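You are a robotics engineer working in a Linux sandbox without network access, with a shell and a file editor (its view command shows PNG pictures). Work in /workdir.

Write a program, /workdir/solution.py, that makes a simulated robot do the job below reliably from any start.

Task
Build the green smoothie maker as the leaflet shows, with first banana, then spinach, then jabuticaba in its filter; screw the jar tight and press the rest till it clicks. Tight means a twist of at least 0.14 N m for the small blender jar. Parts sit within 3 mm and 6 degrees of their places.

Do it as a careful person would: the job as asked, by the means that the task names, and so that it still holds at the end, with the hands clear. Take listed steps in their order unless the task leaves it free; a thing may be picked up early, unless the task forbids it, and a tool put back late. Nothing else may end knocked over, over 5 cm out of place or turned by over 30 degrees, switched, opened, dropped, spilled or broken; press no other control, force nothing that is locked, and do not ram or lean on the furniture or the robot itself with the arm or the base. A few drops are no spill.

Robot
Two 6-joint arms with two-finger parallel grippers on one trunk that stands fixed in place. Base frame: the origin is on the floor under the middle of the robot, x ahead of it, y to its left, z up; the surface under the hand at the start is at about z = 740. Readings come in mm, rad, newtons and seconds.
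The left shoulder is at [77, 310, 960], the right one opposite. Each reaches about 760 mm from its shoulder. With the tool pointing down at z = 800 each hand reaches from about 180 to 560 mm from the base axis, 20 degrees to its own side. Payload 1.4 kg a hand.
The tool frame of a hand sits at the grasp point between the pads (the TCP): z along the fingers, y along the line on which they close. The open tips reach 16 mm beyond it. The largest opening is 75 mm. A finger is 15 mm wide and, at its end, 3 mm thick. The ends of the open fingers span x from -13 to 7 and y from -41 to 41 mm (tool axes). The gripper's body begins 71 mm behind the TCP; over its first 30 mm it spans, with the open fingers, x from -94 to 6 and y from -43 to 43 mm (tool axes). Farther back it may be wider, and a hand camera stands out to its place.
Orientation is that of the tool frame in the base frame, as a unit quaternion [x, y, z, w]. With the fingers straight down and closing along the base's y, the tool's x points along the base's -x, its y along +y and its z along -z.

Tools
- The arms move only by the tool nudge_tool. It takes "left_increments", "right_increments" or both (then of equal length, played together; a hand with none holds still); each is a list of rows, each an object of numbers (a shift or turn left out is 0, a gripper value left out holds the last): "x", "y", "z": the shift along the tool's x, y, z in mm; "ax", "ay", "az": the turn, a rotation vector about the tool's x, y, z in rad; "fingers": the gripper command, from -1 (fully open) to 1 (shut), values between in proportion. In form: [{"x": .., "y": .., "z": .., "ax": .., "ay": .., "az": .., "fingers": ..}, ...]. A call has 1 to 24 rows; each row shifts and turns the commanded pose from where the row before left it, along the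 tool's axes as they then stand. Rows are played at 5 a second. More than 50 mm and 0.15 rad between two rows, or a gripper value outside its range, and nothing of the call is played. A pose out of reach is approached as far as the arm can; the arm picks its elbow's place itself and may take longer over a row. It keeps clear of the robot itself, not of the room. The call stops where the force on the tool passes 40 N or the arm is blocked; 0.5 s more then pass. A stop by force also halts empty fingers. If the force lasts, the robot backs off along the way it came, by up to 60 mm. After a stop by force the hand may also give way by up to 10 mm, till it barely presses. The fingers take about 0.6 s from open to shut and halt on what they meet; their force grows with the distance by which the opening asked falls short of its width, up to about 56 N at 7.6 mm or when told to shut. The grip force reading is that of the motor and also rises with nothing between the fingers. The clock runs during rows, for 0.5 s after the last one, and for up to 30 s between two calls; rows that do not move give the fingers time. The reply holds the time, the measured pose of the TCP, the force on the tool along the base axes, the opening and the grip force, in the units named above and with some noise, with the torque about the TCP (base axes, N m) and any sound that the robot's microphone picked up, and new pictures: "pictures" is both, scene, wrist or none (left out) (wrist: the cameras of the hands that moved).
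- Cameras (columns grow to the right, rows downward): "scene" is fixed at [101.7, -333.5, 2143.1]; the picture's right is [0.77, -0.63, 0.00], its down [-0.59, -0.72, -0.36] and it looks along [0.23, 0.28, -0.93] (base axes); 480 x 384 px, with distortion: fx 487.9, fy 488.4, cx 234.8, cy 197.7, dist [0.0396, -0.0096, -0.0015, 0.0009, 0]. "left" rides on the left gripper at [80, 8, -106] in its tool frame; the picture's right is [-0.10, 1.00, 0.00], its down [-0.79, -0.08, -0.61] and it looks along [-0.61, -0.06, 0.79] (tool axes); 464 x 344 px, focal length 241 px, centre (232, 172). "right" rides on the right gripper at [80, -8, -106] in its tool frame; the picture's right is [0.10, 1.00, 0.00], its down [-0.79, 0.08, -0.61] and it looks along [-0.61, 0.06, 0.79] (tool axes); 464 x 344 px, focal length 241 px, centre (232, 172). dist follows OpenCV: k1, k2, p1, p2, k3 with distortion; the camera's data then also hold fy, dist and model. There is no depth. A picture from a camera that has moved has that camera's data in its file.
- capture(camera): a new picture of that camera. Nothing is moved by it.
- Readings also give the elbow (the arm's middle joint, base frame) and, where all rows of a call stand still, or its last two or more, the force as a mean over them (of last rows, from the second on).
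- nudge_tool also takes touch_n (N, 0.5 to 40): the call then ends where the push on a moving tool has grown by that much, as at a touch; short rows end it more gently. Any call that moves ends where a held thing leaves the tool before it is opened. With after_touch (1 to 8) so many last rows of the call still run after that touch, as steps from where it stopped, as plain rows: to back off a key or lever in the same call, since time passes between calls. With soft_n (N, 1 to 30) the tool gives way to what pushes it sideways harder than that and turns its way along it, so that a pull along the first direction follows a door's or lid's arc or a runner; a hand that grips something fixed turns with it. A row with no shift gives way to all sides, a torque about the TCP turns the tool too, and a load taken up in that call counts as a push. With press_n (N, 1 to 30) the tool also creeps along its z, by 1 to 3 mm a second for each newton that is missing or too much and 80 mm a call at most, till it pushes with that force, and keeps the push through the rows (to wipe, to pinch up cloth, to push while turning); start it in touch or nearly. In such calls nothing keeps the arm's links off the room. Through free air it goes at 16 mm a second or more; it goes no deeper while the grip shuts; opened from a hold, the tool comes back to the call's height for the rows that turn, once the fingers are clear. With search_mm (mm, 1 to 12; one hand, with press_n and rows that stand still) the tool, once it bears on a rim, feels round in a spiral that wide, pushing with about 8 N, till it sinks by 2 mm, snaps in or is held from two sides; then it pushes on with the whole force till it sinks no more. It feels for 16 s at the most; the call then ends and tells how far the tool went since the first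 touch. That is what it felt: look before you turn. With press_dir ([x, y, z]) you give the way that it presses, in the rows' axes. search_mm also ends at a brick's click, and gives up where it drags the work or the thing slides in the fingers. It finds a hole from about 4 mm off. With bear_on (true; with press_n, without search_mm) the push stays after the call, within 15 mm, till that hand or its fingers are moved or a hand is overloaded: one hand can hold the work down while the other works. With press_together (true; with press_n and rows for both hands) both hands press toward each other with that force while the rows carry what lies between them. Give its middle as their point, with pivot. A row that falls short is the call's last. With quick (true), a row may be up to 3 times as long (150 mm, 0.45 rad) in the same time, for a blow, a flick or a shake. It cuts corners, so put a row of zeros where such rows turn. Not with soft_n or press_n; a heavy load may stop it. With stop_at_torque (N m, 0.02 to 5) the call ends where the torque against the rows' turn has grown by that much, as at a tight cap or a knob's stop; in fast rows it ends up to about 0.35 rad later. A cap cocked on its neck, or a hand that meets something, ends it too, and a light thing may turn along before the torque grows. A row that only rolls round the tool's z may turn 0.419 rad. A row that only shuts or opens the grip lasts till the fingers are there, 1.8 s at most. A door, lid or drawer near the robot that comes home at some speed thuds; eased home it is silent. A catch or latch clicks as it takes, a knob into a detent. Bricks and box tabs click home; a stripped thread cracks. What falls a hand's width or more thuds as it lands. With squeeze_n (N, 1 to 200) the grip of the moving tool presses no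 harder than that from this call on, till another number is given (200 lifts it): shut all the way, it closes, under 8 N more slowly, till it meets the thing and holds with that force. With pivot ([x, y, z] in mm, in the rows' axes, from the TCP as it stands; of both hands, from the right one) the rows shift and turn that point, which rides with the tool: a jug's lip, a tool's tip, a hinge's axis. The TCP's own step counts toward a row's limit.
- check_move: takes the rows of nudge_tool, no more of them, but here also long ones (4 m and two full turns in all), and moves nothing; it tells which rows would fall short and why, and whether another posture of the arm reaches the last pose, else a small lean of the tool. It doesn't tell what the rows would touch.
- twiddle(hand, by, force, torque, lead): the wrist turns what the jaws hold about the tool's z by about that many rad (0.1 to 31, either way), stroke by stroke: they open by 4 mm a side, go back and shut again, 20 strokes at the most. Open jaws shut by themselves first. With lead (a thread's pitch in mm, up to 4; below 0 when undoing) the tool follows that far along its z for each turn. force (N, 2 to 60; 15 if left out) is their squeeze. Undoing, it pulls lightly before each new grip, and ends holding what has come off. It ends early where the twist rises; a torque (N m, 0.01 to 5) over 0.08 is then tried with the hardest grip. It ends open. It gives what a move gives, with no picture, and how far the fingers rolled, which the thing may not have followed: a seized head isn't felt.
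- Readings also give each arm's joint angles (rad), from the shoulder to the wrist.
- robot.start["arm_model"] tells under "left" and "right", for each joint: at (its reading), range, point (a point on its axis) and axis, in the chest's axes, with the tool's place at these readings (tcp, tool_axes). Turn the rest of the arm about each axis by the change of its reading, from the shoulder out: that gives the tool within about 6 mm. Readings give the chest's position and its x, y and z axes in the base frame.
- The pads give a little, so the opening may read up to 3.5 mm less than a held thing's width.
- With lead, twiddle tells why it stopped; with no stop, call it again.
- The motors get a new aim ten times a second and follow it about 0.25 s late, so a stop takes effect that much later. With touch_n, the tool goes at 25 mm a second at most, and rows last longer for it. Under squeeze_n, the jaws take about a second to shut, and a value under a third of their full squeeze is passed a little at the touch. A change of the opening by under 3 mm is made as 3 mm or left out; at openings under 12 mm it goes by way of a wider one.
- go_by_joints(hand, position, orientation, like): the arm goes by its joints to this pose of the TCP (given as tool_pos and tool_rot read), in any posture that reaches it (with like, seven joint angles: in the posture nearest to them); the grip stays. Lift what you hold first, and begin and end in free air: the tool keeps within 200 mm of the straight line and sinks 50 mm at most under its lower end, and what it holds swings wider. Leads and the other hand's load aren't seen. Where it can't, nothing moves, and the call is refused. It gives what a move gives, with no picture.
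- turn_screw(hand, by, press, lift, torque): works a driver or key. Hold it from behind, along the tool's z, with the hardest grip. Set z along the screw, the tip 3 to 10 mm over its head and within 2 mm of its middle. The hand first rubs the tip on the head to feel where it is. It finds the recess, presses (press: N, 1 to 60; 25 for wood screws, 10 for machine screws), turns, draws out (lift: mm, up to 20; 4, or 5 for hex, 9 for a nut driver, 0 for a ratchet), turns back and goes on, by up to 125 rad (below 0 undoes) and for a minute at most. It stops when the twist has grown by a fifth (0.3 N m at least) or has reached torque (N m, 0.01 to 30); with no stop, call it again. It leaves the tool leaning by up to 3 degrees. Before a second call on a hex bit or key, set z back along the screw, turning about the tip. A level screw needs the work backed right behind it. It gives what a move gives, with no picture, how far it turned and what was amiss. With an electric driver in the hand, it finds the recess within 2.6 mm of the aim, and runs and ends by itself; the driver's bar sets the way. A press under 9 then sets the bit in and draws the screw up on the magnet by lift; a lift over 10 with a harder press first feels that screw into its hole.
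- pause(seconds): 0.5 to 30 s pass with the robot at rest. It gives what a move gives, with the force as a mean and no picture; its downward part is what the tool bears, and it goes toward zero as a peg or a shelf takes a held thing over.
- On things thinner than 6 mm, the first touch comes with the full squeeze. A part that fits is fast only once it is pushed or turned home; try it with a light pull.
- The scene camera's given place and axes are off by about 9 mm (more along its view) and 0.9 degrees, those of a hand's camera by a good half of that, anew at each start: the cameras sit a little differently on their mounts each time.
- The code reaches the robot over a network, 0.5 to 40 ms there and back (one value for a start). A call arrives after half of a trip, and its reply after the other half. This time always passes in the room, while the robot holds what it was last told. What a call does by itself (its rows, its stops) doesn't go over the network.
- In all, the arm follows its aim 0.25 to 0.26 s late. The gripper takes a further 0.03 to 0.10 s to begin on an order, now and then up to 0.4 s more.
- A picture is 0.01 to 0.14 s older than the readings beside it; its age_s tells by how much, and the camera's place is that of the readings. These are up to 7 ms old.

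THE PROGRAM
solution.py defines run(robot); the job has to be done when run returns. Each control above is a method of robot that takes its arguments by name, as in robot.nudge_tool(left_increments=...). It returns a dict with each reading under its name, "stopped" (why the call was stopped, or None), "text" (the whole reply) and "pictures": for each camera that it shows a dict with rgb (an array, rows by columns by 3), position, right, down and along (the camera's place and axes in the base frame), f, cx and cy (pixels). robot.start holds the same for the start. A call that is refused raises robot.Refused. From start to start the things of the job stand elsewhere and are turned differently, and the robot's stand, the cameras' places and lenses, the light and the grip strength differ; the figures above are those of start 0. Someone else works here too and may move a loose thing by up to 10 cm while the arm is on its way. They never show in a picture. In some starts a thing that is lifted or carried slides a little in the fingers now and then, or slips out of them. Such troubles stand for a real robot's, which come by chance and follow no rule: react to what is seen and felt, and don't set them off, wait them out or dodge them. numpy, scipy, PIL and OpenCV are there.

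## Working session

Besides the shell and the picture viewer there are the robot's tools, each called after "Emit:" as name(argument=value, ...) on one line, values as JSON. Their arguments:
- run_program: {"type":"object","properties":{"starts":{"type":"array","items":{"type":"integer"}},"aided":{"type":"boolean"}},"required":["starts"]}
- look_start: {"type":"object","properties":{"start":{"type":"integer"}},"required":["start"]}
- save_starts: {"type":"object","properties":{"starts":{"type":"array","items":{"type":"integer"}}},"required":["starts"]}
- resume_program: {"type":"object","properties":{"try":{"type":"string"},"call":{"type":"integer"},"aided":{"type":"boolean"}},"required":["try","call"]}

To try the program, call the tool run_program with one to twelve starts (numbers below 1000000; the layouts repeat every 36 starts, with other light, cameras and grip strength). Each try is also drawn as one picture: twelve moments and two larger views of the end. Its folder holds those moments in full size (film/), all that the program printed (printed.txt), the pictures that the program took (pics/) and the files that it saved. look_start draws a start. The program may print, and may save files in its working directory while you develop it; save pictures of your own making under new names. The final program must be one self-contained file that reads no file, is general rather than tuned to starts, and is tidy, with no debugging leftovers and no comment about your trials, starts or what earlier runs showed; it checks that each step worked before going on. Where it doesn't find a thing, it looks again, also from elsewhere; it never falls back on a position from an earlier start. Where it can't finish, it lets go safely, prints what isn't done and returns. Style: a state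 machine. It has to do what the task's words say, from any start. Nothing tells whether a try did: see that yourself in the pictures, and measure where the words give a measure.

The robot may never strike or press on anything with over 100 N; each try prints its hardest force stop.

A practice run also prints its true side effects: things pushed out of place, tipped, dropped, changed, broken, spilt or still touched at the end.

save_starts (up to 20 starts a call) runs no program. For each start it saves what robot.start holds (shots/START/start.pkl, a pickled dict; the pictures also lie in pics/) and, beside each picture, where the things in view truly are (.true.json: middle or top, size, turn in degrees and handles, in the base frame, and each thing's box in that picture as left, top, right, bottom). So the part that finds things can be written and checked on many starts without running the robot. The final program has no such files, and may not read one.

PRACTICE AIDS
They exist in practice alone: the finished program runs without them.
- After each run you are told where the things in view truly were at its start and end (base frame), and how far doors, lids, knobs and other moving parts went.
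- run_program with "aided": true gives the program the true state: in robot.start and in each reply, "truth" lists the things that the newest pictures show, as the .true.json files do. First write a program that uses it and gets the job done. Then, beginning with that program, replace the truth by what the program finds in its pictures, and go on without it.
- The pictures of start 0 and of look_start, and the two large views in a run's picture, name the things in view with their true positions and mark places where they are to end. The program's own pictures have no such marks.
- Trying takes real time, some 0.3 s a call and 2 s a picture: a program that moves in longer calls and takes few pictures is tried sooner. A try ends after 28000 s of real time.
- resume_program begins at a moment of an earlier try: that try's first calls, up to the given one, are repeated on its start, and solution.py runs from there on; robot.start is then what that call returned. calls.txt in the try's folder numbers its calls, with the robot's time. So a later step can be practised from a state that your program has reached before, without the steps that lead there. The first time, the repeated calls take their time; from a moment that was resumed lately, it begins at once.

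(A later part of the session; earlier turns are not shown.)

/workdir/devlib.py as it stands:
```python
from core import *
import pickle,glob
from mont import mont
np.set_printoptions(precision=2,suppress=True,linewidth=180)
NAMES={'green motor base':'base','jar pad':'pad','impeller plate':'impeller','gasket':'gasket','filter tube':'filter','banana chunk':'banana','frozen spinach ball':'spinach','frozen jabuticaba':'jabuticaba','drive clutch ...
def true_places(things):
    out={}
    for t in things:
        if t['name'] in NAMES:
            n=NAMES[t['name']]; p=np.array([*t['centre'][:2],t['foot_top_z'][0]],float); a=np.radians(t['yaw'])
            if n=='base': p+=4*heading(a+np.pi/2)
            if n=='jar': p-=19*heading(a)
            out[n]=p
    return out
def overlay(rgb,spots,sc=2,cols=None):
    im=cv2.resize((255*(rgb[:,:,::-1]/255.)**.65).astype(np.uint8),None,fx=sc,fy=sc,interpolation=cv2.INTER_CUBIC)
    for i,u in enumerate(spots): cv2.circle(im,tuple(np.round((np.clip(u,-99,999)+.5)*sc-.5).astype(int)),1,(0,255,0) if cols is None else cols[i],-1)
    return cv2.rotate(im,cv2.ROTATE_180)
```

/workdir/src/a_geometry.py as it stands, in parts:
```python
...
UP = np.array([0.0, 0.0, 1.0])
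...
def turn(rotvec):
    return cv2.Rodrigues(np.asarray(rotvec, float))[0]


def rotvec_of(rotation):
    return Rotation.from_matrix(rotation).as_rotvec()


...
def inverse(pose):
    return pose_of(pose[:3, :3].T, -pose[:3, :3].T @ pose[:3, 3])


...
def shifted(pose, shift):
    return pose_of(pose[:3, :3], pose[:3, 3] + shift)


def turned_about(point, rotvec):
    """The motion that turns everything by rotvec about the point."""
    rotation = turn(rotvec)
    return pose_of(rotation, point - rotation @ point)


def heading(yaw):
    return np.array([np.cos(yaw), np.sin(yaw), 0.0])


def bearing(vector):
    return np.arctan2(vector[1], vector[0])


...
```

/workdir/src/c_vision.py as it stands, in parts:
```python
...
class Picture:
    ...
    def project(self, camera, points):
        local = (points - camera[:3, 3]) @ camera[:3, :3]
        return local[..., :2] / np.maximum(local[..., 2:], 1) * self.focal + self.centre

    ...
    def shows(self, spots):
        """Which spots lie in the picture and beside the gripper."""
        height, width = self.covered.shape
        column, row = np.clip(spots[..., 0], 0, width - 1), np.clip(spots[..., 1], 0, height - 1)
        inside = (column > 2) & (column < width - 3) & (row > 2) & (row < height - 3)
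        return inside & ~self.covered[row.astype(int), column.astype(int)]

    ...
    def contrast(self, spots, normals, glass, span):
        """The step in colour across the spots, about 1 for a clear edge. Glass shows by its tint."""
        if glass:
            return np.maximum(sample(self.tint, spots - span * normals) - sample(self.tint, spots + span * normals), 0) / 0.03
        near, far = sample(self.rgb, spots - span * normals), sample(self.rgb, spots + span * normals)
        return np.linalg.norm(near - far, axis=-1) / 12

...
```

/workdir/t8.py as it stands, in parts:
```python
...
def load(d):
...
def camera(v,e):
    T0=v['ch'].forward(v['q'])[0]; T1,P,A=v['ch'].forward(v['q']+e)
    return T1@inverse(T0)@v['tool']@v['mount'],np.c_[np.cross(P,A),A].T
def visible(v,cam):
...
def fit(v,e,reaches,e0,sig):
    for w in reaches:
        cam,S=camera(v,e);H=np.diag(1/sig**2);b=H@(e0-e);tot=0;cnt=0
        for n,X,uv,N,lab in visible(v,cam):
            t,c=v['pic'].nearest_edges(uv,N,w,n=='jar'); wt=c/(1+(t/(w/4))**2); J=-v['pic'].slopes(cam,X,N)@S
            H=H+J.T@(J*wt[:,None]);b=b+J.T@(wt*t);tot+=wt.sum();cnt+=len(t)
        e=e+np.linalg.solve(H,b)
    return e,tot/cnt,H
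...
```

```bash
cd /workdir; cat > t9.py <<'E'
from t8 import *
import t8
V=pickle.load(open('V.pkl','rb'))
def camera2(v,e):
    c=v['tool'][:3,3]; D=shifted(turned_about(c,e[3:]),e[:3]*300)
    return D@v['tool']@v['mount'],np.block([[300*np.eye(3),np.cross(c+e[:3]*300,np.eye(3)).T],[np.zeros((3,3)),np.eye(3)]])
def toe(v,e):
    T=camera(v,e)[0]@inverse(v['mount']); return np.r_[(T[:3,3]-v['tool'][:3,3])/300,rotvec_of(T[:3,:3]@v['tool'][:3,:3].T)]
for v in V: v['c0']=toe(v,v['e'])
t8.camera=camera2
for v in V:
    ref=[u for u in V if u['run']==v['run'] and u['side']==v['side']]; ref=max(ref,key=lambda u:u['fit'])
    r0=turn(UP*(bearing(v['tool'][:3,3]-v['ch'].points[0])-bearing(ref['tool'][:3,3]-v['ch'].points[0])))@ref['c0'][3:]
    e0=np.r_[0,0,0,r0]; cam,_=camera2(v,e0); vis=visible(v,cam); X=np.vstack([a[1] for a in vis if a[0]!='jar']);N=np.vstack([a[3] for a in vis if a[0]!='jar'])
    D=np.array(list(product(np.arange(-16,16.1,2),repeat=3))); uv=v['pic'].project(cam,X-D[:,None])
    s=(np.minimum(v['pic'].contrast(uv,N[None],False,1.5),4)*v['pic'].shows(uv)).sum(1); e1=np.r_[D[s.argmax()]/300,r0]
    v['c'],v['fit2'],v['H']=max((fit(v,e,(6,6,4,4,3,2,1.5),e0,np.radians(np.full(6,2.))) for e in (e1,v['c0'],e0)),key=lambda r:r[1])
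    v['cam']=camera2(v,v['c'])[0]
    if v['tag']!='b': print(v['run'][-7:],v['side'][0],v['tag'],'%.2f'%v['fit2'],(v['c'][:3]*300).round(1),np.degrees(v['c'][3:]).round(1))
pickle.dump(V,open('V2.pkl','wb'))
u=heading(-.52);B=np.array([u,[-u[1],u[0],0],UP]);bs=[v for v in V if v['tag']=='b']
for v in bs[:24]: print('%.2f'%v['fit2'],(B@(v['tool'][:3,3]-bs[0]['tool'][:3,3])).round(1),(B@v['c'][:3]*300).round(1),np.degrees(B@v['c'][3:]).round(1))
E
time python3 t9.py
```

```text
_start1 l s0 0.59 [ 0.4 -1.   2.1] [-0.2  4.3 -4.9]
_start1 l s1 0.56 [1.  1.1 2.6] [-0.6  4.7 -5.2]
_start1 l s2 0.31 [-1.1 16.  -3.1] [ 2.4  3.1 -5. ]
_start1 l s3 0.31 [-1.9  6.5 -4.3] [ 0.5  4.7 -4.8]
_start1 r s0 0.40 [1.4 2.  2.3] [ 3.7 -0.2 -0.4]
_start1 r s1 0.41 [-0.2 -0.   2. ] [3.5 0.  0.2]
_start1 r s2 0.54 [-2.1 -0.4  1.6] [2.2 1.6 0.9]
_start1 r s3 0.37 [-4.1  4.8  2.1] [ 1.9 -0.3  1.6]
_start3 l s0 0.62 [0.2 3.9 2.5] [ 3.2 -1.7 -2.6]
_start3 l s1 0.58 [-0.2  1.7  1.2] [ 3.  -1.8 -2.7]
_start3 l s2 0.41 [ 0.3 -5.9  4.5] [ 3.2 -2.9 -1.1]
_start3 l s3 0.56 [-1.4  2.8  4.6] [ 3.3 -2.  -0.3]
_start3 r s0 0.38 [0.1 1.6 1.8] [ 0.6  3.4 -0.4]
_start3 r s1 0.42 [-1.5  0.3 -1.5] [ 0.7  3.9 -0.4]
_start3 r s2 0.53 [ 0.5 -9.  -5. ] [-2.2  3.9  0. ]
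_start3 r s3 0.37 [  0.4   2.  -11.6] [0.4 3.9 0.1]
_start5 l s0 0.58 [ 0.1 -0.1  2.3] [-0.2 -0.1 -1.5]
_start5 l s1 0.57 [ 0.4 -0.1  2.2] [-0.4  0.1 -1.6]
_start5 l s2 0.44 [-0.2  1.5  0.8] [ 1.1  0.1 -1.4]
_start5 l s3 0.56 [-2.2 -1.2  0.5] [ 0.9  0.1 -1.3]
_start5 r s0 0.33 [ 1.7 -1.   1.5] [ 0.6 -4.5 -2.4]
_start5 r s1 0.35 [-0.7  0.9  6.4] [ 0.8 -4.4 -2.6]
_start5 r s2 0.50 [-6.8 11.   6.8] [ 2.4 -3.7 -2.3]
_start5 r s3 0.19 [-1.1  3.9  9.8] [ 0.2 -5.  -1. ]
_start6 l s0 0.60 [-0.6  0.4  1.6] [-0.   0.7 -2.3]
_start6 l s1 0.60 [0.6 1.7 1.7] [-0.2  0.8 -2.2]
_start6 l s2 0.44 [1.8 2.7 0. ] [ 2.   0.7 -2. ]
_start6 l s3 0.59 [-0.9  0.1 -2.4] [ 1.5  0.8 -2. ]
_start6 r s0 0.39 [ 1.5 -0.2  0.5] [ 0.7 -1.8 -0.3]
_start6 r s1 0.39 [-0.7 -0.2  3.1] [ 0.7 -1.9 -0.7]
_start6 r s2 0.52 [-3.4  4.8  2.9] [ 0.7 -1.6 -0.5]
_start6 r s3 0.36 [-3.3  2.4  6.2] [ 0.6 -2.1 -0.5]
_start7 l s0 0.54 [-0.3 -3.8  3.5] [-2.   3.4  2.7]
_start7 l s1 0.56 [-0.1 -0.3  2.8] [-2.4  3.5  2.5]
_start7 l s2 0.31 [ 0.6 11.1 -3.4] [-0.5  5.2  1.7]
_start7 l s3 0.51 [-1.2 -1.9 -8.6] [-2.3  3.9  0.8]
_start7 r s0 0.38 [2.2 1.4 2.1] [1.5 3.9 0.5]
_start7 r s1 0.41 [-0.6  0.8 -2. ] [1.4 4.1 0.7]
_start7 r s2 0.53 [ 0.9 -9.3 -4.8] [-1.6  3.7  0.5]
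_start7 r s3 0.38 [  0.8   3.7 -12.2] [0.4 4.1 0.9]
_start9 l s0 0.55 [-1.2 -1.2  1.4] [-2.7 -5.1  1.7]
_start9 l s1 0.58 [-0.6  1.   1.2] [-2.9 -5.   1.6]
_start9 l s2 0.44 [-6.1 -8.6  8.3] [-4.3 -2.6  0.8]
_start9 l s3 0.57 [-2.9 -1.9 12.4] [-2.9 -4.9 -0.3]
_start9 r s0 0.42 [ 0.8 -1.4  0.8] [-2.2  0.1  3.2]
_start9 r s1 0.41 [-1.2  0.2  1.7] [-2.6  0.2  2.5]
_start9 r s2 0.58 [-0.2  0.3  0.4] [-3.3 -1.4  2.1]
_start9 r s3 0.37 [-1.8  0.   0.3] [-3.2  0.2  0.8]
_start0 l s0 0.55 [0.6 2.2 2.5] [ 1.8  2.3 -4.8]
_start0 l s1 0.55 [0.1 2.1 1.3] [ 1.4  2.2 -5. ]
_start0 l s 0.47 [ 1.5  4.2 -1.8] [ 3.9  1.9 -4.1]
_start0 l s 0.38 [ 0.9  6.9 -3.1] [ 5.9 -0.  -2.3]
0.26 [0. 0. 0.] [-1.4 -1.2 -4.4] [ 5.1  3.  -2.2]
0.37 [-0.5  1.9  0.2] [-2.3  4.1 -3. ] [ 5.   3.1 -2.6]
0.33 [-0.4  3.4 -0. ] [-0.6  3.7 -4.3] [ 5.   2.9 -2.8]
0.36 [-0.3  2.8  0.2] [-2.3  4.6 -3.3] [ 5.   3.1 -2.5]
0.17 [-0.2  1.7  0.1] [-5.   1.5 -3.1] [ 3.2  3.  -1.5]
0.25 [-0.1  0.8 -0.1] [-8.6 -5.8 -6.8] [ 4.5  3.4 -0.6]
0.18 [-0.1 -2.2  0.1] [-3.1 10.5 -5.1] [ 2.8  2.2 -3.8]
0.36 [-0.2 -4.7 -0. ] [-2.3  6.4 -3.7] [ 5.1  2.8 -2.4]
0.19 [-0.4 -6.1  0. ] [-5.6 -8.  -6.6] [ 4.8  3.1 -0.8]
0.18 [ -0.2 -11.9  -0.1] [ 11.5   4.2 -14.3] [ 4.6  0.1 -4.3]
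0.39 [-0.1 -8.4  0.2] [-2.5  3.9 -3.3] [ 5.1  3.  -2.7]
0.24 [-0.2 -3.4  0. ] [-11.1  -6.7 -10.8] [ 4.3  2.7 -0.6]
0.26 [ 8.1 -2.8  0.6] [-3.4  4.7 -3.7] [ 4.2  2.6 -2.3]
0.22 [10.3 -3.4  0.2] [-3.8  6.1 -3.8] [ 3.   2.7 -2.2]
0.19 [12.8 -3.   0.8] [  8.5  -2.6 -12.5] [ 4.7  0.9 -3.1]
0.20 [12.3 -2.8  0.5] [-1.2  5.1 -5.5] [ 2.9  2.7 -2.5]
0.26 [ 8.8 -3.  -3.7] [-9.6 -5.1 -5.2] [ 4.9  3.2 -1. ]
0.37 [ 6.3 -2.8 -5.1] [-2.2  4.5 -3.6] [ 5.   3.  -2.7]
0.21 [ 4.1 -2.9 -4.7] [ 4.5  1.9 -8.7] [ 5.   1.9 -3. ]
0.21 [ 2.  -3.  -5.2] [ 1.6  3.7 -8.3] [ 4.2  1.7 -2.9]
0.34 [-0.4 -3.1 -4.7] [-1.6  4.3 -4.4] [ 5.1  2.7 -2.7]
0.22 [-4.9 -3.2 -4.9] [-1.8  6.3 -6.6] [ 3.5  1.9 -2.7]
0.38 [-0.7 -3.1 -0.3] [-2.8  4.7 -3.3] [ 5.1  3.  -2.5]
0.31 [ 5.2 -2.8  0.2] [ 0.3  3.4 -4.9] [ 5.1  2.7 -2.6]
real	1m0.713s
user	0m51.794s
sys	0m11.658s
```

```bash
cd /workdir; ls; cat build.sh; wc -l src/*
```

```text
V.pkl
V2.pkl
__pycache__
build.sh
cams.pkl
cams2.pkl
core.py
devlib.py
finger.pkl
fit0.py
kin.py
lib0.py
mont.py
pics
runs
shots
solution.py
src
start0
t1.py
t2.py
t3.py
t4.py
t5.py
t6.py
t7.py
t8.py
t9.py
up.py
v
#!/bin/bash
# build.sh [extra files...] -> solution.py (dev build when extras are given)
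cd /workdir; cat src/[a-z]_*.py "$@" > solution.py; cat src/[a-z]_*.py > core.py; python3 -m py_compile solution.py
  122 src/a_geometry.py
  100 src/b_shapes.py
  120 src/c_vision.py
  342 total
```

```bash
cd /workdir; cat src/a_geometry.py src/b_shapes.py src/c_vision.py
```

```text
"""Builds the smoothie maker of the leaflet, part by part, on its motor base.

All parts are round, so they are found and followed by fitting their known rims to the edges in
the hand cameras' pictures. The same fit tells how far each arm truly lies from its readings.
Lengths are in mm, in the base frame unless a name says otherwise.
"""
from dataclasses import dataclass
from itertools import product

import cv2
import numpy as np
from scipy.spatial.transform import Rotation

UP = np.array([0.0, 0.0, 1.0])
SIDES = ("left", "right")
TABLE_Z = 740.0
BOARD_Z = 748.0
RIB_Z = 755.0


# ---------------------------------------------------------------- geometry

def unit(v):
    return v / np.maximum(np.linalg.norm(v, axis=-1, keepdims=True), 1e-9)


def turn(rotvec):
    return cv2.Rodrigues(np.asarray(rotvec, float))[0]


def rotvec_of(rotation):
    return Rotation.from_matrix(rotation).as_rotvec()


def pose_of(rotation=np.eye(3), position=(0, 0, 0)):
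    pose = np.eye(4)
    pose[:3, :3], pose[:3, 3] = rotation, position
    return pose


def inverse(pose):
    return pose_of(pose[:3, :3].T, -pose[:3, :3].T @ pose[:3, 3])


def carry(pose, points):
    return np.asarray(points, float) @ pose[:3, :3].T + pose[:3, 3]


def shifted(pose, shift):
    return pose_of(pose[:3, :3], pose[:3, 3] + shift)


def turned_about(point, rotvec):
    """The motion that turns everything by rotvec about the point."""
    rotation = turn(rotvec)
    return pose_of(rotation, point - rotation @ point)


def heading(yaw):
    return np.array([np.cos(yaw), np.sin(yaw), 0.0])


def bearing(vector):
    return np.arctan2(vector[1], vector[0])


def wrapped(angle):
    return (angle + np.pi) % (2 * np.pi) - np.pi


def tilt_of(pose):
    """Degrees between a part's axis and the vertical."""
    return np.degrees(np.arccos(np.clip(pose[2, 2], -1, 1)))


def leaning(yaw, pitch):
    """Tool axes with the fingers swung from straight down by pitch (degrees) toward yaw (rad)."""
    return turn(yaw * UP) @ turn([0, -np.radians(pitch), 0]) @ np.diag([-1.0, 1.0, -1.0])


class Chain:
    """The kinematics of one arm."""
    JOINTS = [0, 1, 3, 4, 5, 6]
    LEVER = 200.0

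    def __init__(self, model, chest):
        self.home = np.array(model["at"])[self.JOINTS]
        self.limits = np.array(model["range"])[self.JOINTS]
        self.points = np.array(model["point"])[self.JOINTS] + chest
        self.axes = unit(np.array(model["axis"])[self.JOINTS])
        axes = Rotation.from_matrix(np.array(model["tool_axes"]).T).as_matrix()
        self.tool = pose_of(axes, np.array(model["tcp"]) + chest)

    def forward(self, angles):
        """The tool's pose, and a point on each joint's axis and its direction."""
        pose, points, axes = np.eye(4), [], []
        for point, axis, change in zip(self.points, self.axes, angles - self.home):
            points.append(carry(pose, point))
            axes.append(pose[:3, :3] @ axis)
            pose = pose @ turned_about(point, axis * change)
        return pose @ self.tool, np.array(points), np.array(axes)

    def solve(self, goal, angles):
        """The joint angles nearest to the goal, and by how much they miss it."""
        for _ in range(60):
            pose, points, axes = self.forward(angles)
            miss = np.r_[goal[:3, 3] - pose[:3, 3], self.LEVER * rotvec_of(goal[:3, :3] @ pose[:3, :3].T)]
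            if np.linalg.norm(miss) < 0.02:
                break
            slopes = np.hstack([np.cross(axes, pose[:3, 3] - points), self.LEVER * axes])
            step = np.linalg.solve(slopes @ slopes.T + 10 * np.eye(6), slopes @ miss)
            angles = np.clip(angles + step * min(1, 0.3 / np.abs(step).max()), *self.limits.T)
        return angles, np.linalg.norm(miss)

    def load(self, angles):
        """Roughly the torque (N m) that the arm's own weight puts on each joint."""
        pose, points, axes = self.forward(angles)
        centres = [points[0], points[1:3].mean(0), points[2:4].mean(0), points[4], points[4],
                   carry(pose, (-44, 0, -100))]
        weights = np.outer([0, 12, 10, 4, 0, 8], -UP)
        return np.array([axes[i] @ np.cross(centres[i:] - points[i], weights[i:]).sum(0) for i in range(6)]) / 1000


# ---------------------------------------------------------------- the parts

@dataclass(frozen=True)
class Shape:
    """A round part, with z counted up from its foot."""
    colour: str
    rests_at: float
    skin: tuple = ()       # (radius, z): rings on which its colour shows from above
    solids: tuple = ()     # (inner radius, outer radius, z from, z to): what hides things
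    rims: tuple = ()       # (radius, z): circles that show as edges
    walls: tuple = ()      # (radius, z, radius, z): sides that show as outlines
    ball: float = 0.0

    @property
    def radius(self):
        return max([self.ball] + [r for r, _ in self.rims])

    @property
    def height(self):
        return max([2 * self.ball] + [z for _, z in self.rims])


SHAPES = {
    "base": Shape("green", TABLE_Z, skin=((25, 94), (38, 94)),
                  solids=((0, 62, 0, 92), (0, 55, 0, 94), (51.5, 55.5, 94, 106), (0, 3.8, 94, 102)),
                  rims=((55.5, 106), (51.5, 106), (55.5, 94), (51.5, 94))),
    "clutch": Shape("orange", BOARD_Z, skin=((3, 17), (8, 17)), solids=((0, 12.4, 0, 17),),
                    rims=((12.8, 0), (12, 17)), walls=((12.8, 1, 12.8, 9),)),
    "pad": Shape("blue", RIB_Z, skin=((26, 6), (43, 6)), solids=((18.5, 50, 0, 6),),
                 rims=((50, 6), (18.5, 6), (50, 0), (18.5, 0))),
    "collar": Shape("black", BOARD_Z, skin=((45, 42), (30, 16)),
                    solids=((41, 49.3, 0, 42), (16.7, 49.3, 0, 16)),
                    rims=((49.3, 42), (41, 42), (49.3, 0), (41, 16), (16.7, 16), (16.7, 0)),
                    walls=((49.3, 2, 49.3, 40),)),
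    "impeller": Shape("metal", BOARD_Z, skin=((30, 3), (36, 3)), solids=((0, 40, 0, 3), (0, 6.5, 3, 22)),
                      rims=((40, 3), (40, 0), (6.5, 22)), walls=((6.5, 8, 6.5, 20),)),
    "gasket": Shape("red", RIB_Z, skin=((35.7, 4),), solids=((31.5, 40, 0, 4),),
                    rims=((40, 4), (31.5, 4), (40, 0), (31.5, 0))),
    "jar": Shape("glass", BOARD_Z, skin=((0, 50), (15, 75), (0, 100)),
                 rims=((51, 150), (39, 0)), walls=((40, 25, 50, 140),)),
    "filter": Shape("white", BOARD_Z, skin=((26, 17), (19.3, 139)),
                    solids=((17, 30.5, 0, 17), (17, 21.3, 125, 139)),
                    rims=((30.5, 0), (30.5, 17), (21.3, 139), (17, 139), (21.3, 125)),
                    walls=((30.5, 2, 30.5, 15), (21.3, 126, 21.3, 138), (19, 30, 19, 120))),
    "banana": Shape("yellow", BOARD_Z, skin=((3, 40), (9, 40)), solids=((0, 13.7, 0, 40),),
                    rims=((13.7, 0), (13.7, 40)), walls=((13.7, 3, 13.7, 37),)),
    "spinach": Shape("green", BOARD_Z + 2, skin=((0, 14), (7, 14)), solids=((0, 12, 4, 25),), ball=14.5),
    "jabuticaba": Shape("purple", BOARD_Z + 2, skin=((0, 13), (7, 13)), solids=((0, 11, 4, 23),), ball=13.5),
    "lid": Shape("black", BOARD_Z, skin=((32, 13), (45, 13), (20.5, 27)),
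                 solids=((17, 46, 0, 8), (17, 52.7, 8, 13), (17, 24, 13, 27)),
                 rims=((52.7, 13), (52.7, 8), (24, 27), (17, 27), (24, 13), (17, 0)),
                 walls=((24, 15, 24, 25),)),
    "cap": Shape("white", BOARD_Z, skin=((5, 28), (14, 28)), solids=((0, 17, 0, 13), (0, 20.7, 13, 28)),
                 rims=((20.7, 28), (20.7, 13), (17, 0)), walls=((20.7, 15, 20.7, 26),)),
}


def ring(radius, z, count):
    angles = np.arange(count) * 2 * np.pi / count
    return np.c_[radius * np.cos(angles), radius * np.sin(angles), np.full(count, z)]


def edge_points(shape, eye):
    """Points on a shape's edges as seen from eye, their tangents, and which rim or wall each is on."""
    points, tangents = [], []
    for radius, z in shape.rims:
        points.append(ring(radius, z, int(max(20, 1.7 * radius))))
        tangents.append(unit(np.cross(UP, points[-1])))
    for r0, z0, r1, z1 in shape.walls:
        share = np.linspace(0, 1, int(np.clip((z1 - z0) / 3, 4, 30)))[:, None]
        graze = np.arccos(np.clip((r0 + (r1 - r0) * (eye[2] - z0) / (z1 - z0)) / np.hypot(*eye[:2]), -1, 1))
        ends = [(r0 * heading(a) + z0 * UP, r1 * heading(a) + z1 * UP) for a in bearing(eye) + np.array([graze, -graze])]
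        points.append(np.vstack([low + share * (high - low) for low, high in ends]))
        tangents.append(np.vstack([np.tile(unit(high - low), (len(share), 1)) for low, high in ends]))
    if shape.ball:
        toward = unit(eye - shape.ball * UP)
        across = unit(np.cross(toward, (0.6, 0.8, 0.01)))
        spokes = ring(1, 0, 36) @ np.array([across, np.cross(toward, across), toward])
        sine = shape.ball / np.linalg.norm(eye - shape.ball * UP)
        points.append(shape.ball * (UP + spokes * np.sqrt(1 - sine ** 2) + toward * sine))
        tangents.append(np.cross(toward, spokes))
    labels = np.concatenate([np.full(len(p), i) for i, p in enumerate(points)])
    return np.vstack(points), np.vstack(tangents), labels


def hidden_by(shape, points, eye):
    """Which points the shape hides from eye (all in the shape's own frame)."""
    rays = eye - points
    rays[np.abs(rays[:, 2]) < 1e-6, 2] = 1e-6
    flat = np.maximum((rays[:, :2] ** 2).sum(1), 1e-9)
    nearest = -(points[:, :2] * rays[:, :2]).sum(1) / flat
    hidden = np.zeros(len(points), bool)
    for inner, outer, low, high in shape.solids:
        cuts = (np.array([[low + 0.4], [high - 0.4]]) - points[:, 2]) / rays[:, 2]
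        enter, leave = np.maximum(cuts.min(0), 0), np.minimum(cuts.max(0), 1)
        radii = [np.hypot(*(points + rays * t[:, None])[:, :2].T) for t in (enter, leave, np.clip(nearest, enter, leave))]
        hidden |= (enter < leave) & (radii[2] < outer - 0.5) & (np.maximum(radii[0], radii[1]) > inner + 0.5)
    return hidden


# ---------------------------------------------------------------- pictures

# One finger's outline as its camera sees it: tool x, distance from the gripping face, tool z.
FINGER = np.array([(-47.1, 1.4, -38), (-31.7, 0.8, -18), (-14.5, -0.2, 2), (-2.8, -0.3, 14.5), (6.9, 0, 15.2),
                   (7.5, 2.3, 15), (7.9, 4.7, 0), (7.9, 6.9, -12), (8.3, 10.5, -22), (8.4, 18, -40)])
FINGER_ROOT = np.array([(8, 28, -66), (8, -2, -66), (-70, -2, -66)])
PALM = np.array([(8, -70, -57), (8, 70, -57), (8, 70, -100), (8, -70, -100)])


def sample(image, spots):
    spots = spots.astype(np.float32)
    return cv2.remap(image, spots[..., 0], spots[..., 1], cv2.INTER_LINEAR, borderMode=cv2.BORDER_REPLICATE)


def peak_offsets(steps, strength, score):
    """Per row, where the strength peaks at the best-scored step, between the steps."""
    rows, best = np.arange(len(score)), score[:, 1:-1].argmax(1) + 1
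    before, at, after = (strength[rows, best + k] for k in (-1, 0, 1))
    between = np.clip(0.5 * (before - after) / np.minimum(before - 2 * at + after, -1e-6), -0.5, 0.5)
    return steps[best] + between * (steps[1] - steps[0]), best


class Picture:
    """A hand camera's picture, prepared for finding edges and colours."""

    def __init__(self, data):
        self.focal, self.centre = data["f"], np.array([data["cx"], data["cy"]])
        axes = Rotation.from_matrix(np.array([data["right"], data["down"], data["along"]]).T).as_matrix()
        self.given_pose = pose_of(axes, data["position"])
        self.rgb = cv2.GaussianBlur(data["rgb"].astype(np.float32), (0, 0), 0.6)
        self.rgb *= 120 / np.percentile(self.rgb[:200].mean(2), 70)
        logs = np.log(cv2.GaussianBlur(self.rgb, (0, 0), 0.8) + 6)
        self.tint = logs[..., 1:].mean(2) - logs[..., 0]
        self.covered = np.zeros(self.tint.shape, bool)

    def project(self, camera, points):
        local = (points - camera[:3, 3]) @ camera[:3, :3]
        return local[..., :2] / np.maximum(local[..., 2:], 1) * self.focal + self.centre

    def ray(self, camera, spot):
        return camera[:3, :3] @ unit(np.r_[(np.asarray(spot) - self.centre) / self.focal, 1])

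    def normals(self, camera, points, tangents):
        along = unit(self.project(camera, points + 0.1 * tangents) - self.project(camera, points))
        return np.c_[along[:, 1], -along[:, 0]]

    def slopes(self, camera, points, normals):
        """How each point's picture moves along its normal with a shift and a turn of the points."""
        local = (points - camera[:3, 3]) @ camera[:3, :3]
        inward = -(normals * local[:, :2]).sum(1) / local[:, 2]
        push = (np.c_[normals, inward] * self.focal / local[:, 2:]) @ camera[:3, :3].T
        return np.c_[push, np.cross(points, push)]

    def shows(self, spots):
        """Which spots lie in the picture and beside the gripper."""
        height, width = self.covered.shape
        column, row = np.clip(spots[..., 0], 0, width - 1), np.clip(spots[..., 1], 0, height - 1)
        inside = (column > 2) & (column < width - 3) & (row > 2) & (row < height - 3)
        return inside & ~self.covered[row.astype(int), column.astype(int)]

    def cover_gripper(self, mount, opening):
        mask = np.zeros(self.covered.shape, np.uint8)
        pieces = [PALM]
        for sign in (1, -1):
            for piece in (FINGER[1:8], np.vstack([FINGER[[0, 1, 7, 8, 9]], FINGER_ROOT])):
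                pieces.append((piece + (0, opening / 2, 0)) * (1, sign, 1))
        for piece in pieces:
            cv2.fillConvexPoly(mask, cv2.convexHull(self.project(mount, piece).round().astype(np.int32)), 1)
        self.covered = cv2.dilate(mask, np.ones((7, 7), np.uint8)) > 0

    def contrast(self, spots, normals, glass, span):
        """The step in colour across the spots, about 1 for a clear edge. Glass shows by its tint."""
        if glass:
            return np.maximum(sample(self.tint, spots - span * normals) - sample(self.tint, spots + span * normals), 0) / 0.03
        near, far = sample(self.rgb, spots - span * normals), sample(self.rgb, spots + span * normals)
        return np.linalg.norm(near - far, axis=-1) / 12

    def nearest_edges(self, spots, normals, reach, glass):
        """How far along its normal from each spot an edge lies, and how clear that edge is (0 to 1)."""
        steps = np.arange(-reach - 0.5, reach + 0.6, 0.5)
        line = spots[:, None] + normals[:, None] * steps[:, None]
        beside = np.c_[-normals[:, 1], normals[:, 0]][:, None]
        strength = sum(self.contrast(line + k * beside, normals[:, None], glass, 0.6) for k in (-1, 0, 1)) / 3
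        level = sample(self.rgb, line).mean(2)
        clear = strength if glass else strength * np.sqrt(120 / (level + 10))
        peaks = (strength >= np.roll(strength, 1, 1)) & (strength > np.roll(strength, -1, 1))
        score = peaks * np.tanh(clear / 1.5) * np.exp(-0.5 * (steps / (0.7 * reach)) ** 2)
        offsets, best = peak_offsets(steps, strength, score)
        rows = np.arange(len(best))
        return offsets, peaks[rows, best] * np.clip((clear[rows, best] - 0.25) / 0.6, 0, 1)


def fit_mount(pictures, mount, opening):
    """Where the camera truly sits on the tool, from the open fingers' outlines. Also the share that fits."""
    share = (np.arange(7)[:, None, None] + 0.5) / 7
    along = np.tile(np.diff(FINGER, axis=0), (7, 1))
    points = (FINGER[:-1] + share * np.diff(FINGER, axis=0)).reshape(-1, 3) + (0, opening / 2, 0)
    points, along = np.vstack([points, points * (1, -1, 1)]), unit(np.vstack([along, -along * (1, -1, 1)]))
    lens = pictures[0]
    light = np.mean([np.sqrt(p.rgb.mean(2) + 4) for p in pictures], 0)
    normals = lens.normals(mount, points, along)
    shifts = np.array(list(product(np.arange(-15, 15.1, 1.5), repeat=3)))
    spots = lens.project(mount, points - shifts[:, None])
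    steps = sample(light, spots + 2 * normals) - sample(light, spots - 2 * normals)
    error = np.r_[shifts[np.minimum(steps, 2.5).sum(1).argmax()], 0, 0, 0]
    prior = np.diag(1 / np.r_[[4.0] * 3, [0.008] * 3] ** 2)
    for reach in (4, 3, 3, 2, 2, 1.5):
        camera = pose_of(turn(error[3:]) @ mount[:3, :3], mount[:3, 3] + error[:3])
        normals, steps = lens.normals(camera, points, along), np.arange(-reach - 0.5, reach + 0.6, 0.5)
        line = lens.project(camera, points)[:, None] + normals[:, None] * steps[:, None]
        strength = sample(light, line + 0.5 * normals[:, None]) - sample(light, line - 0.5 * normals[:, None])
        offsets, _ = peak_offsets(steps, strength, strength)
        weights = (strength.max(1) > 0.25) / (1 + (4 * offsets / reach) ** 2)
        push = lens.slopes(camera, points, normals)[:, :3]
        slopes = -np.c_[push, np.cross(points - camera[:3, 3], push)]
        weighted = slopes.T * weights / 0.5
        error += np.linalg.solve(weighted @ slopes + prior, weighted @ offsets - prior @ error)
    return pose_of(turn(error[3:]) @ mount[:3, :3], mount[:3, 3] + error[:3]), weights.mean()
```

```bash
cd /workdir; cat lib0.py devlib.py mont.py; cat t9.py; ls runs runs/*|head -80
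```

```text
import numpy as np, cv2, pickle
from scipy.spatial.transform import Rotation as Rot
np.set_printoptions(precision=1, suppress=True, linewidth=150)
DOWN=np.diag([-1.,1,-1])
def orient(yaw=0,pitch=0,roll=0):
    return Rot.from_euler('z',yaw,degrees=True).as_matrix()@Rot.from_euler('y',-pitch,degrees=True).as_matrix()@DOWN@Rot.from_euler('z',roll,degrees=True).as_matrix()
class Arm:
    def __init__(s,robot,side):
        s.r=robot; s.side=side; s.upd(robot.start); s.cp=s.p.copy(); s.cR=s.R.copy()
    def upd(s,o):
        s.o=o; k=s.side
        s.p=np.array(o[k+'_tool_pos']); s.R=Rot.from_quat(o[k+'_tool_rot']).as_matrix()
        s.f=np.array(o[k+'_ft_force']); s.w=o[k+'_grip_width']; s.q=np.array(o[k+'_joint angles'])
    def rows(s,p0,R0,p,R,step=40,astep=0.12):
        rv=Rot.from_matrix(R0.T@R).as_rotvec()
        n=int(max(1,np.ceil(np.linalg.norm(p-p0)/step),np.ceil(np.linalg.norm(rv)/astep)))
        out=[];Rk=R0
        for i in range(n):
            d=Rk.T@(p-p0)/n
            out.append(dict(x=d[0],y=d[1],z=d[2],ax=rv[0]/n,ay=rv[1]/n,az=rv[2]/n)); Rk=Rk@Rot.from_rotvec(rv/n).as_matrix()
        return [{k:float(v) for k,v in r.items()} for r in out]
    def nudge(s,rows,**kw):
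        o=s.r.nudge_tool(**{s.side+'_increments':rows},**kw); s.upd(o); return o
    def go(s,p,R,step=40,**kw):
        p=np.array(p,float)
        rows=s.rows(s.cp,s.cR,p,R,step)
        for i in range(0,len(rows),24): o=s.nudge(rows[i:i+24],**kw)
        s.cp=p; s.cR=R
        print(s.side,'go',p,'err',s.p-p,np.degrees(Rot.from_matrix(s.R@R.T).as_rotvec()),'f',s.f,'stop',o['stopped'],'t',o['t'])
        return o
CAM={'left':np.array([80,8,-106.]),'right':np.array([80,-8,-106.])}
def view(side,target,dist,pitch,yaw=None,off=20,roll=0):
    target=np.array(target,float)
    if yaw is None: yaw=np.degrees(np.arctan2(target[1]-(300 if side=='left' else -300),target[0]-60))
    R=orient(yaw,pitch,roll)
    d=R@np.array([-np.sin(np.radians(off)),0,np.cos(np.radians(off))])
    return target-d*dist-R@CAM[side],R
LOG=[]
def snap(a,tag=''):
    o=a.r.capture(camera=a.side); pic=o['pictures'][a.side]
    LOG.append(dict(tag=tag,side=a.side,pic=pic,p=a.p,R=a.R,q=a.q,w=a.w,cp=a.cp,f=a.f))
def goq(a,p,R,tag=None,step=40):
    p=np.array(p,float); rows=a.rows(a.cp,a.cR,p,R,step)+[{},{}]
    for i in range(0,len(rows),24): o=a.nudge(rows[i:i+24])
    a.cp=p;a.cR=R
    if tag: snap(a,tag); LOG[-1]['cR']=R
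    else: LOG.append(dict(tag=None,side=a.side,p=a.p,R=a.R,q=a.q,cp=p,cR=R,f=a.f))
from core import *
import pickle,glob
from mont import mont
np.set_printoptions(precision=2,suppress=True,linewidth=180)
NAMES={'green motor base':'base','jar pad':'pad','impeller plate':'impeller','gasket':'gasket','filter tube':'filter','banana chunk':'banana','frozen spinach ball':'spinach','frozen jabuticaba':'jabuticaba','drive clutch':'clutch','jar collar':'collar','small blender jar':'jar','black jar lid':'lid','filler cap':'cap'}
def true_places(things):
    out={}
    for t in things:
        if t['name'] in NAMES:
            n=NAMES[t['name']]; p=np.array([*t['centre'][:2],t['foot_top_z'][0]],float); a=np.radians(t['yaw'])
            if n=='base': p+=4*heading(a+np.pi/2)
            if n=='jar': p-=19*heading(a)
            out[n]=p
    return out
def overlay(rgb,spots,sc=2,cols=None):
    im=cv2.resize((255*(rgb[:,:,::-1]/255.)**.65).astype(np.uint8),None,fx=sc,fy=sc,interpolation=cv2.INTER_CUBIC)
    for i,u in enumerate(spots): cv2.circle(im,tuple(np.round((np.clip(u,-99,999)+.5)*sc-.5).astype(int)),1,(0,255,0) if cols is None else cols[i],-1)
    return cv2.rotate(im,cv2.ROTATE_180)
import cv2,numpy as np,sys
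def mont(files,cols,scale=1,labels=None):
    ims=[]
    for i,f in enumerate(files):
        im=cv2.imread(f) if isinstance(f,str) else f
        im=cv2.resize(im,None,fx=scale,fy=scale,interpolation=cv2.INTER_CUBIC if scale>1 else cv2.INTER_AREA)
        if labels: cv2.putText(im,str(labels[i]),(4,16),0,0.55,(0,255,255),2)
        ims.append(im)
    h=max(i.shape[0] for i in ims); w=max(i.shape[1] for i in ims)
    rows=(len(ims)+cols-1)//cols
    out=np.zeros((rows*h,cols*w,3),np.uint8)
    for k,im in enumerate(ims):
        out[k//cols*h:k//cols*h+im.shape[0],k%cols*w:k%cols*w+im.shape[1]]=im
    return out
if __name__=='__main__':
    out,cols,scale=sys.argv[1],int(sys.argv[2]),float(sys.argv[3])
    fs=sys.argv[4:]
    cv2.imwrite(out,mont(fs,cols,scale,[f.split('/')[-1][:-4] for f in fs]))
from t8 import *
import t8
V=pickle.load(open('V.pkl','rb'))
def camera2(v,e):
    c=v['tool'][:3,3]; D=shifted(turned_about(c,e[3:]),e[:3]*300)
    return D@v['tool']@v['mount'],np.block([[300*np.eye(3),np.cross(c+e[:3]*300,np.eye(3)).T],[np.zeros((3,3)),np.eye(3)]])
def toe(v,e):
    T=camera(v,e)[0]@inverse(v['mount']); return np.r_[(T[:3,3]-v['tool'][:3,3])/300,rotvec_of(T[:3,:3]@v['tool'][:3,:3].T)]
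for v in V: v['c0']=toe(v,v['e'])
t8.camera=camera2
for v in V:
    ref=[u for u in V if u['run']==v['run'] and u['side']==v['side']]; ref=max(ref,key=lambda u:u['fit'])
    r0=turn(UP*(bearing(v['tool'][:3,3]-v['ch'].points[0])-bearing(ref['tool'][:3,3]-v['ch'].points[0])))@ref['c0'][3:]
    e0=np.r_[0,0,0,r0]; cam,_=camera2(v,e0); vis=visible(v,cam); X=np.vstack([a[1] for a in vis if a[0]!='jar']);N=np.vstack([a[3] for a in vis if a[0]!='jar'])
    D=np.array(list(product(np.arange(-16,16.1,2),repeat=3))); uv=v['pic'].project(cam,X-D[:,None])
    s=(np.minimum(v['pic'].contrast(uv,N[None],False,1.5),4)*v['pic'].shows(uv)).sum(1); e1=np.r_[D[s.argmax()]/300,r0]
    v['c'],v['fit2'],v['H']=max((fit(v,e,(6,6,4,4,3,2,1.5),e0,np.radians(np.full(6,2.))) for e in (e1,v['c0'],e0)),key=lambda r:r[1])
    v['cam']=camera2(v,v['c'])[0]
    if v['tag']!='b': print(v['run'][-7:],v['side'][0],v['tag'],'%.2f'%v['fit2'],(v['c'][:3]*300).round(1),np.degrees(v['c'][3:]).round(1))
pickle.dump(V,open('V2.pkl','wb'))
u=heading(-.52);B=np.array([u,[-u[1],u[0],0],UP]);bs=[v for v in V if v['tag']=='b']
for v in bs[:24]: print('%.2f'%v['fit2'],(B@(v['tool'][:3,3]-bs[0]['tool'][:3,3])).round(1),(B@v['c'][:3]*300).round(1),np.degrees(B@v['c'][3:]).round(1))
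runs:
003_start0
004_start0
005_start0
006_start10
007_start0
008_start2
008_start4
009_start1
009_start3
009_start5
009_start6
009_start7
009_start9
010_start0

runs/003_start0:
calls.txt
film
film.png
pics
printed.txt
solution.py

runs/004_start0:
calls.txt
film
film.png
pics
printed.txt
solution.py

runs/005_start0:
calls.txt
film
film.png
pics
printed.txt
solution.py

runs/006_start10:
pics

runs/007_start0:
calls.txt
film
film.png
log.pkl
pics
printed.txt
solution.py
truth.pkl

runs/008_start2:
calls.txt
film
film.png
log.pkl
pics
printed.txt
solution.py

runs/008_start4:
calls.txt
film
film.png
log.pkl
pics
printed.txt
solution.py

runs/009_start1:
calls.txt
film
film.png
log.pkl
pics
printed.txt
solution.py
start.pkl
```

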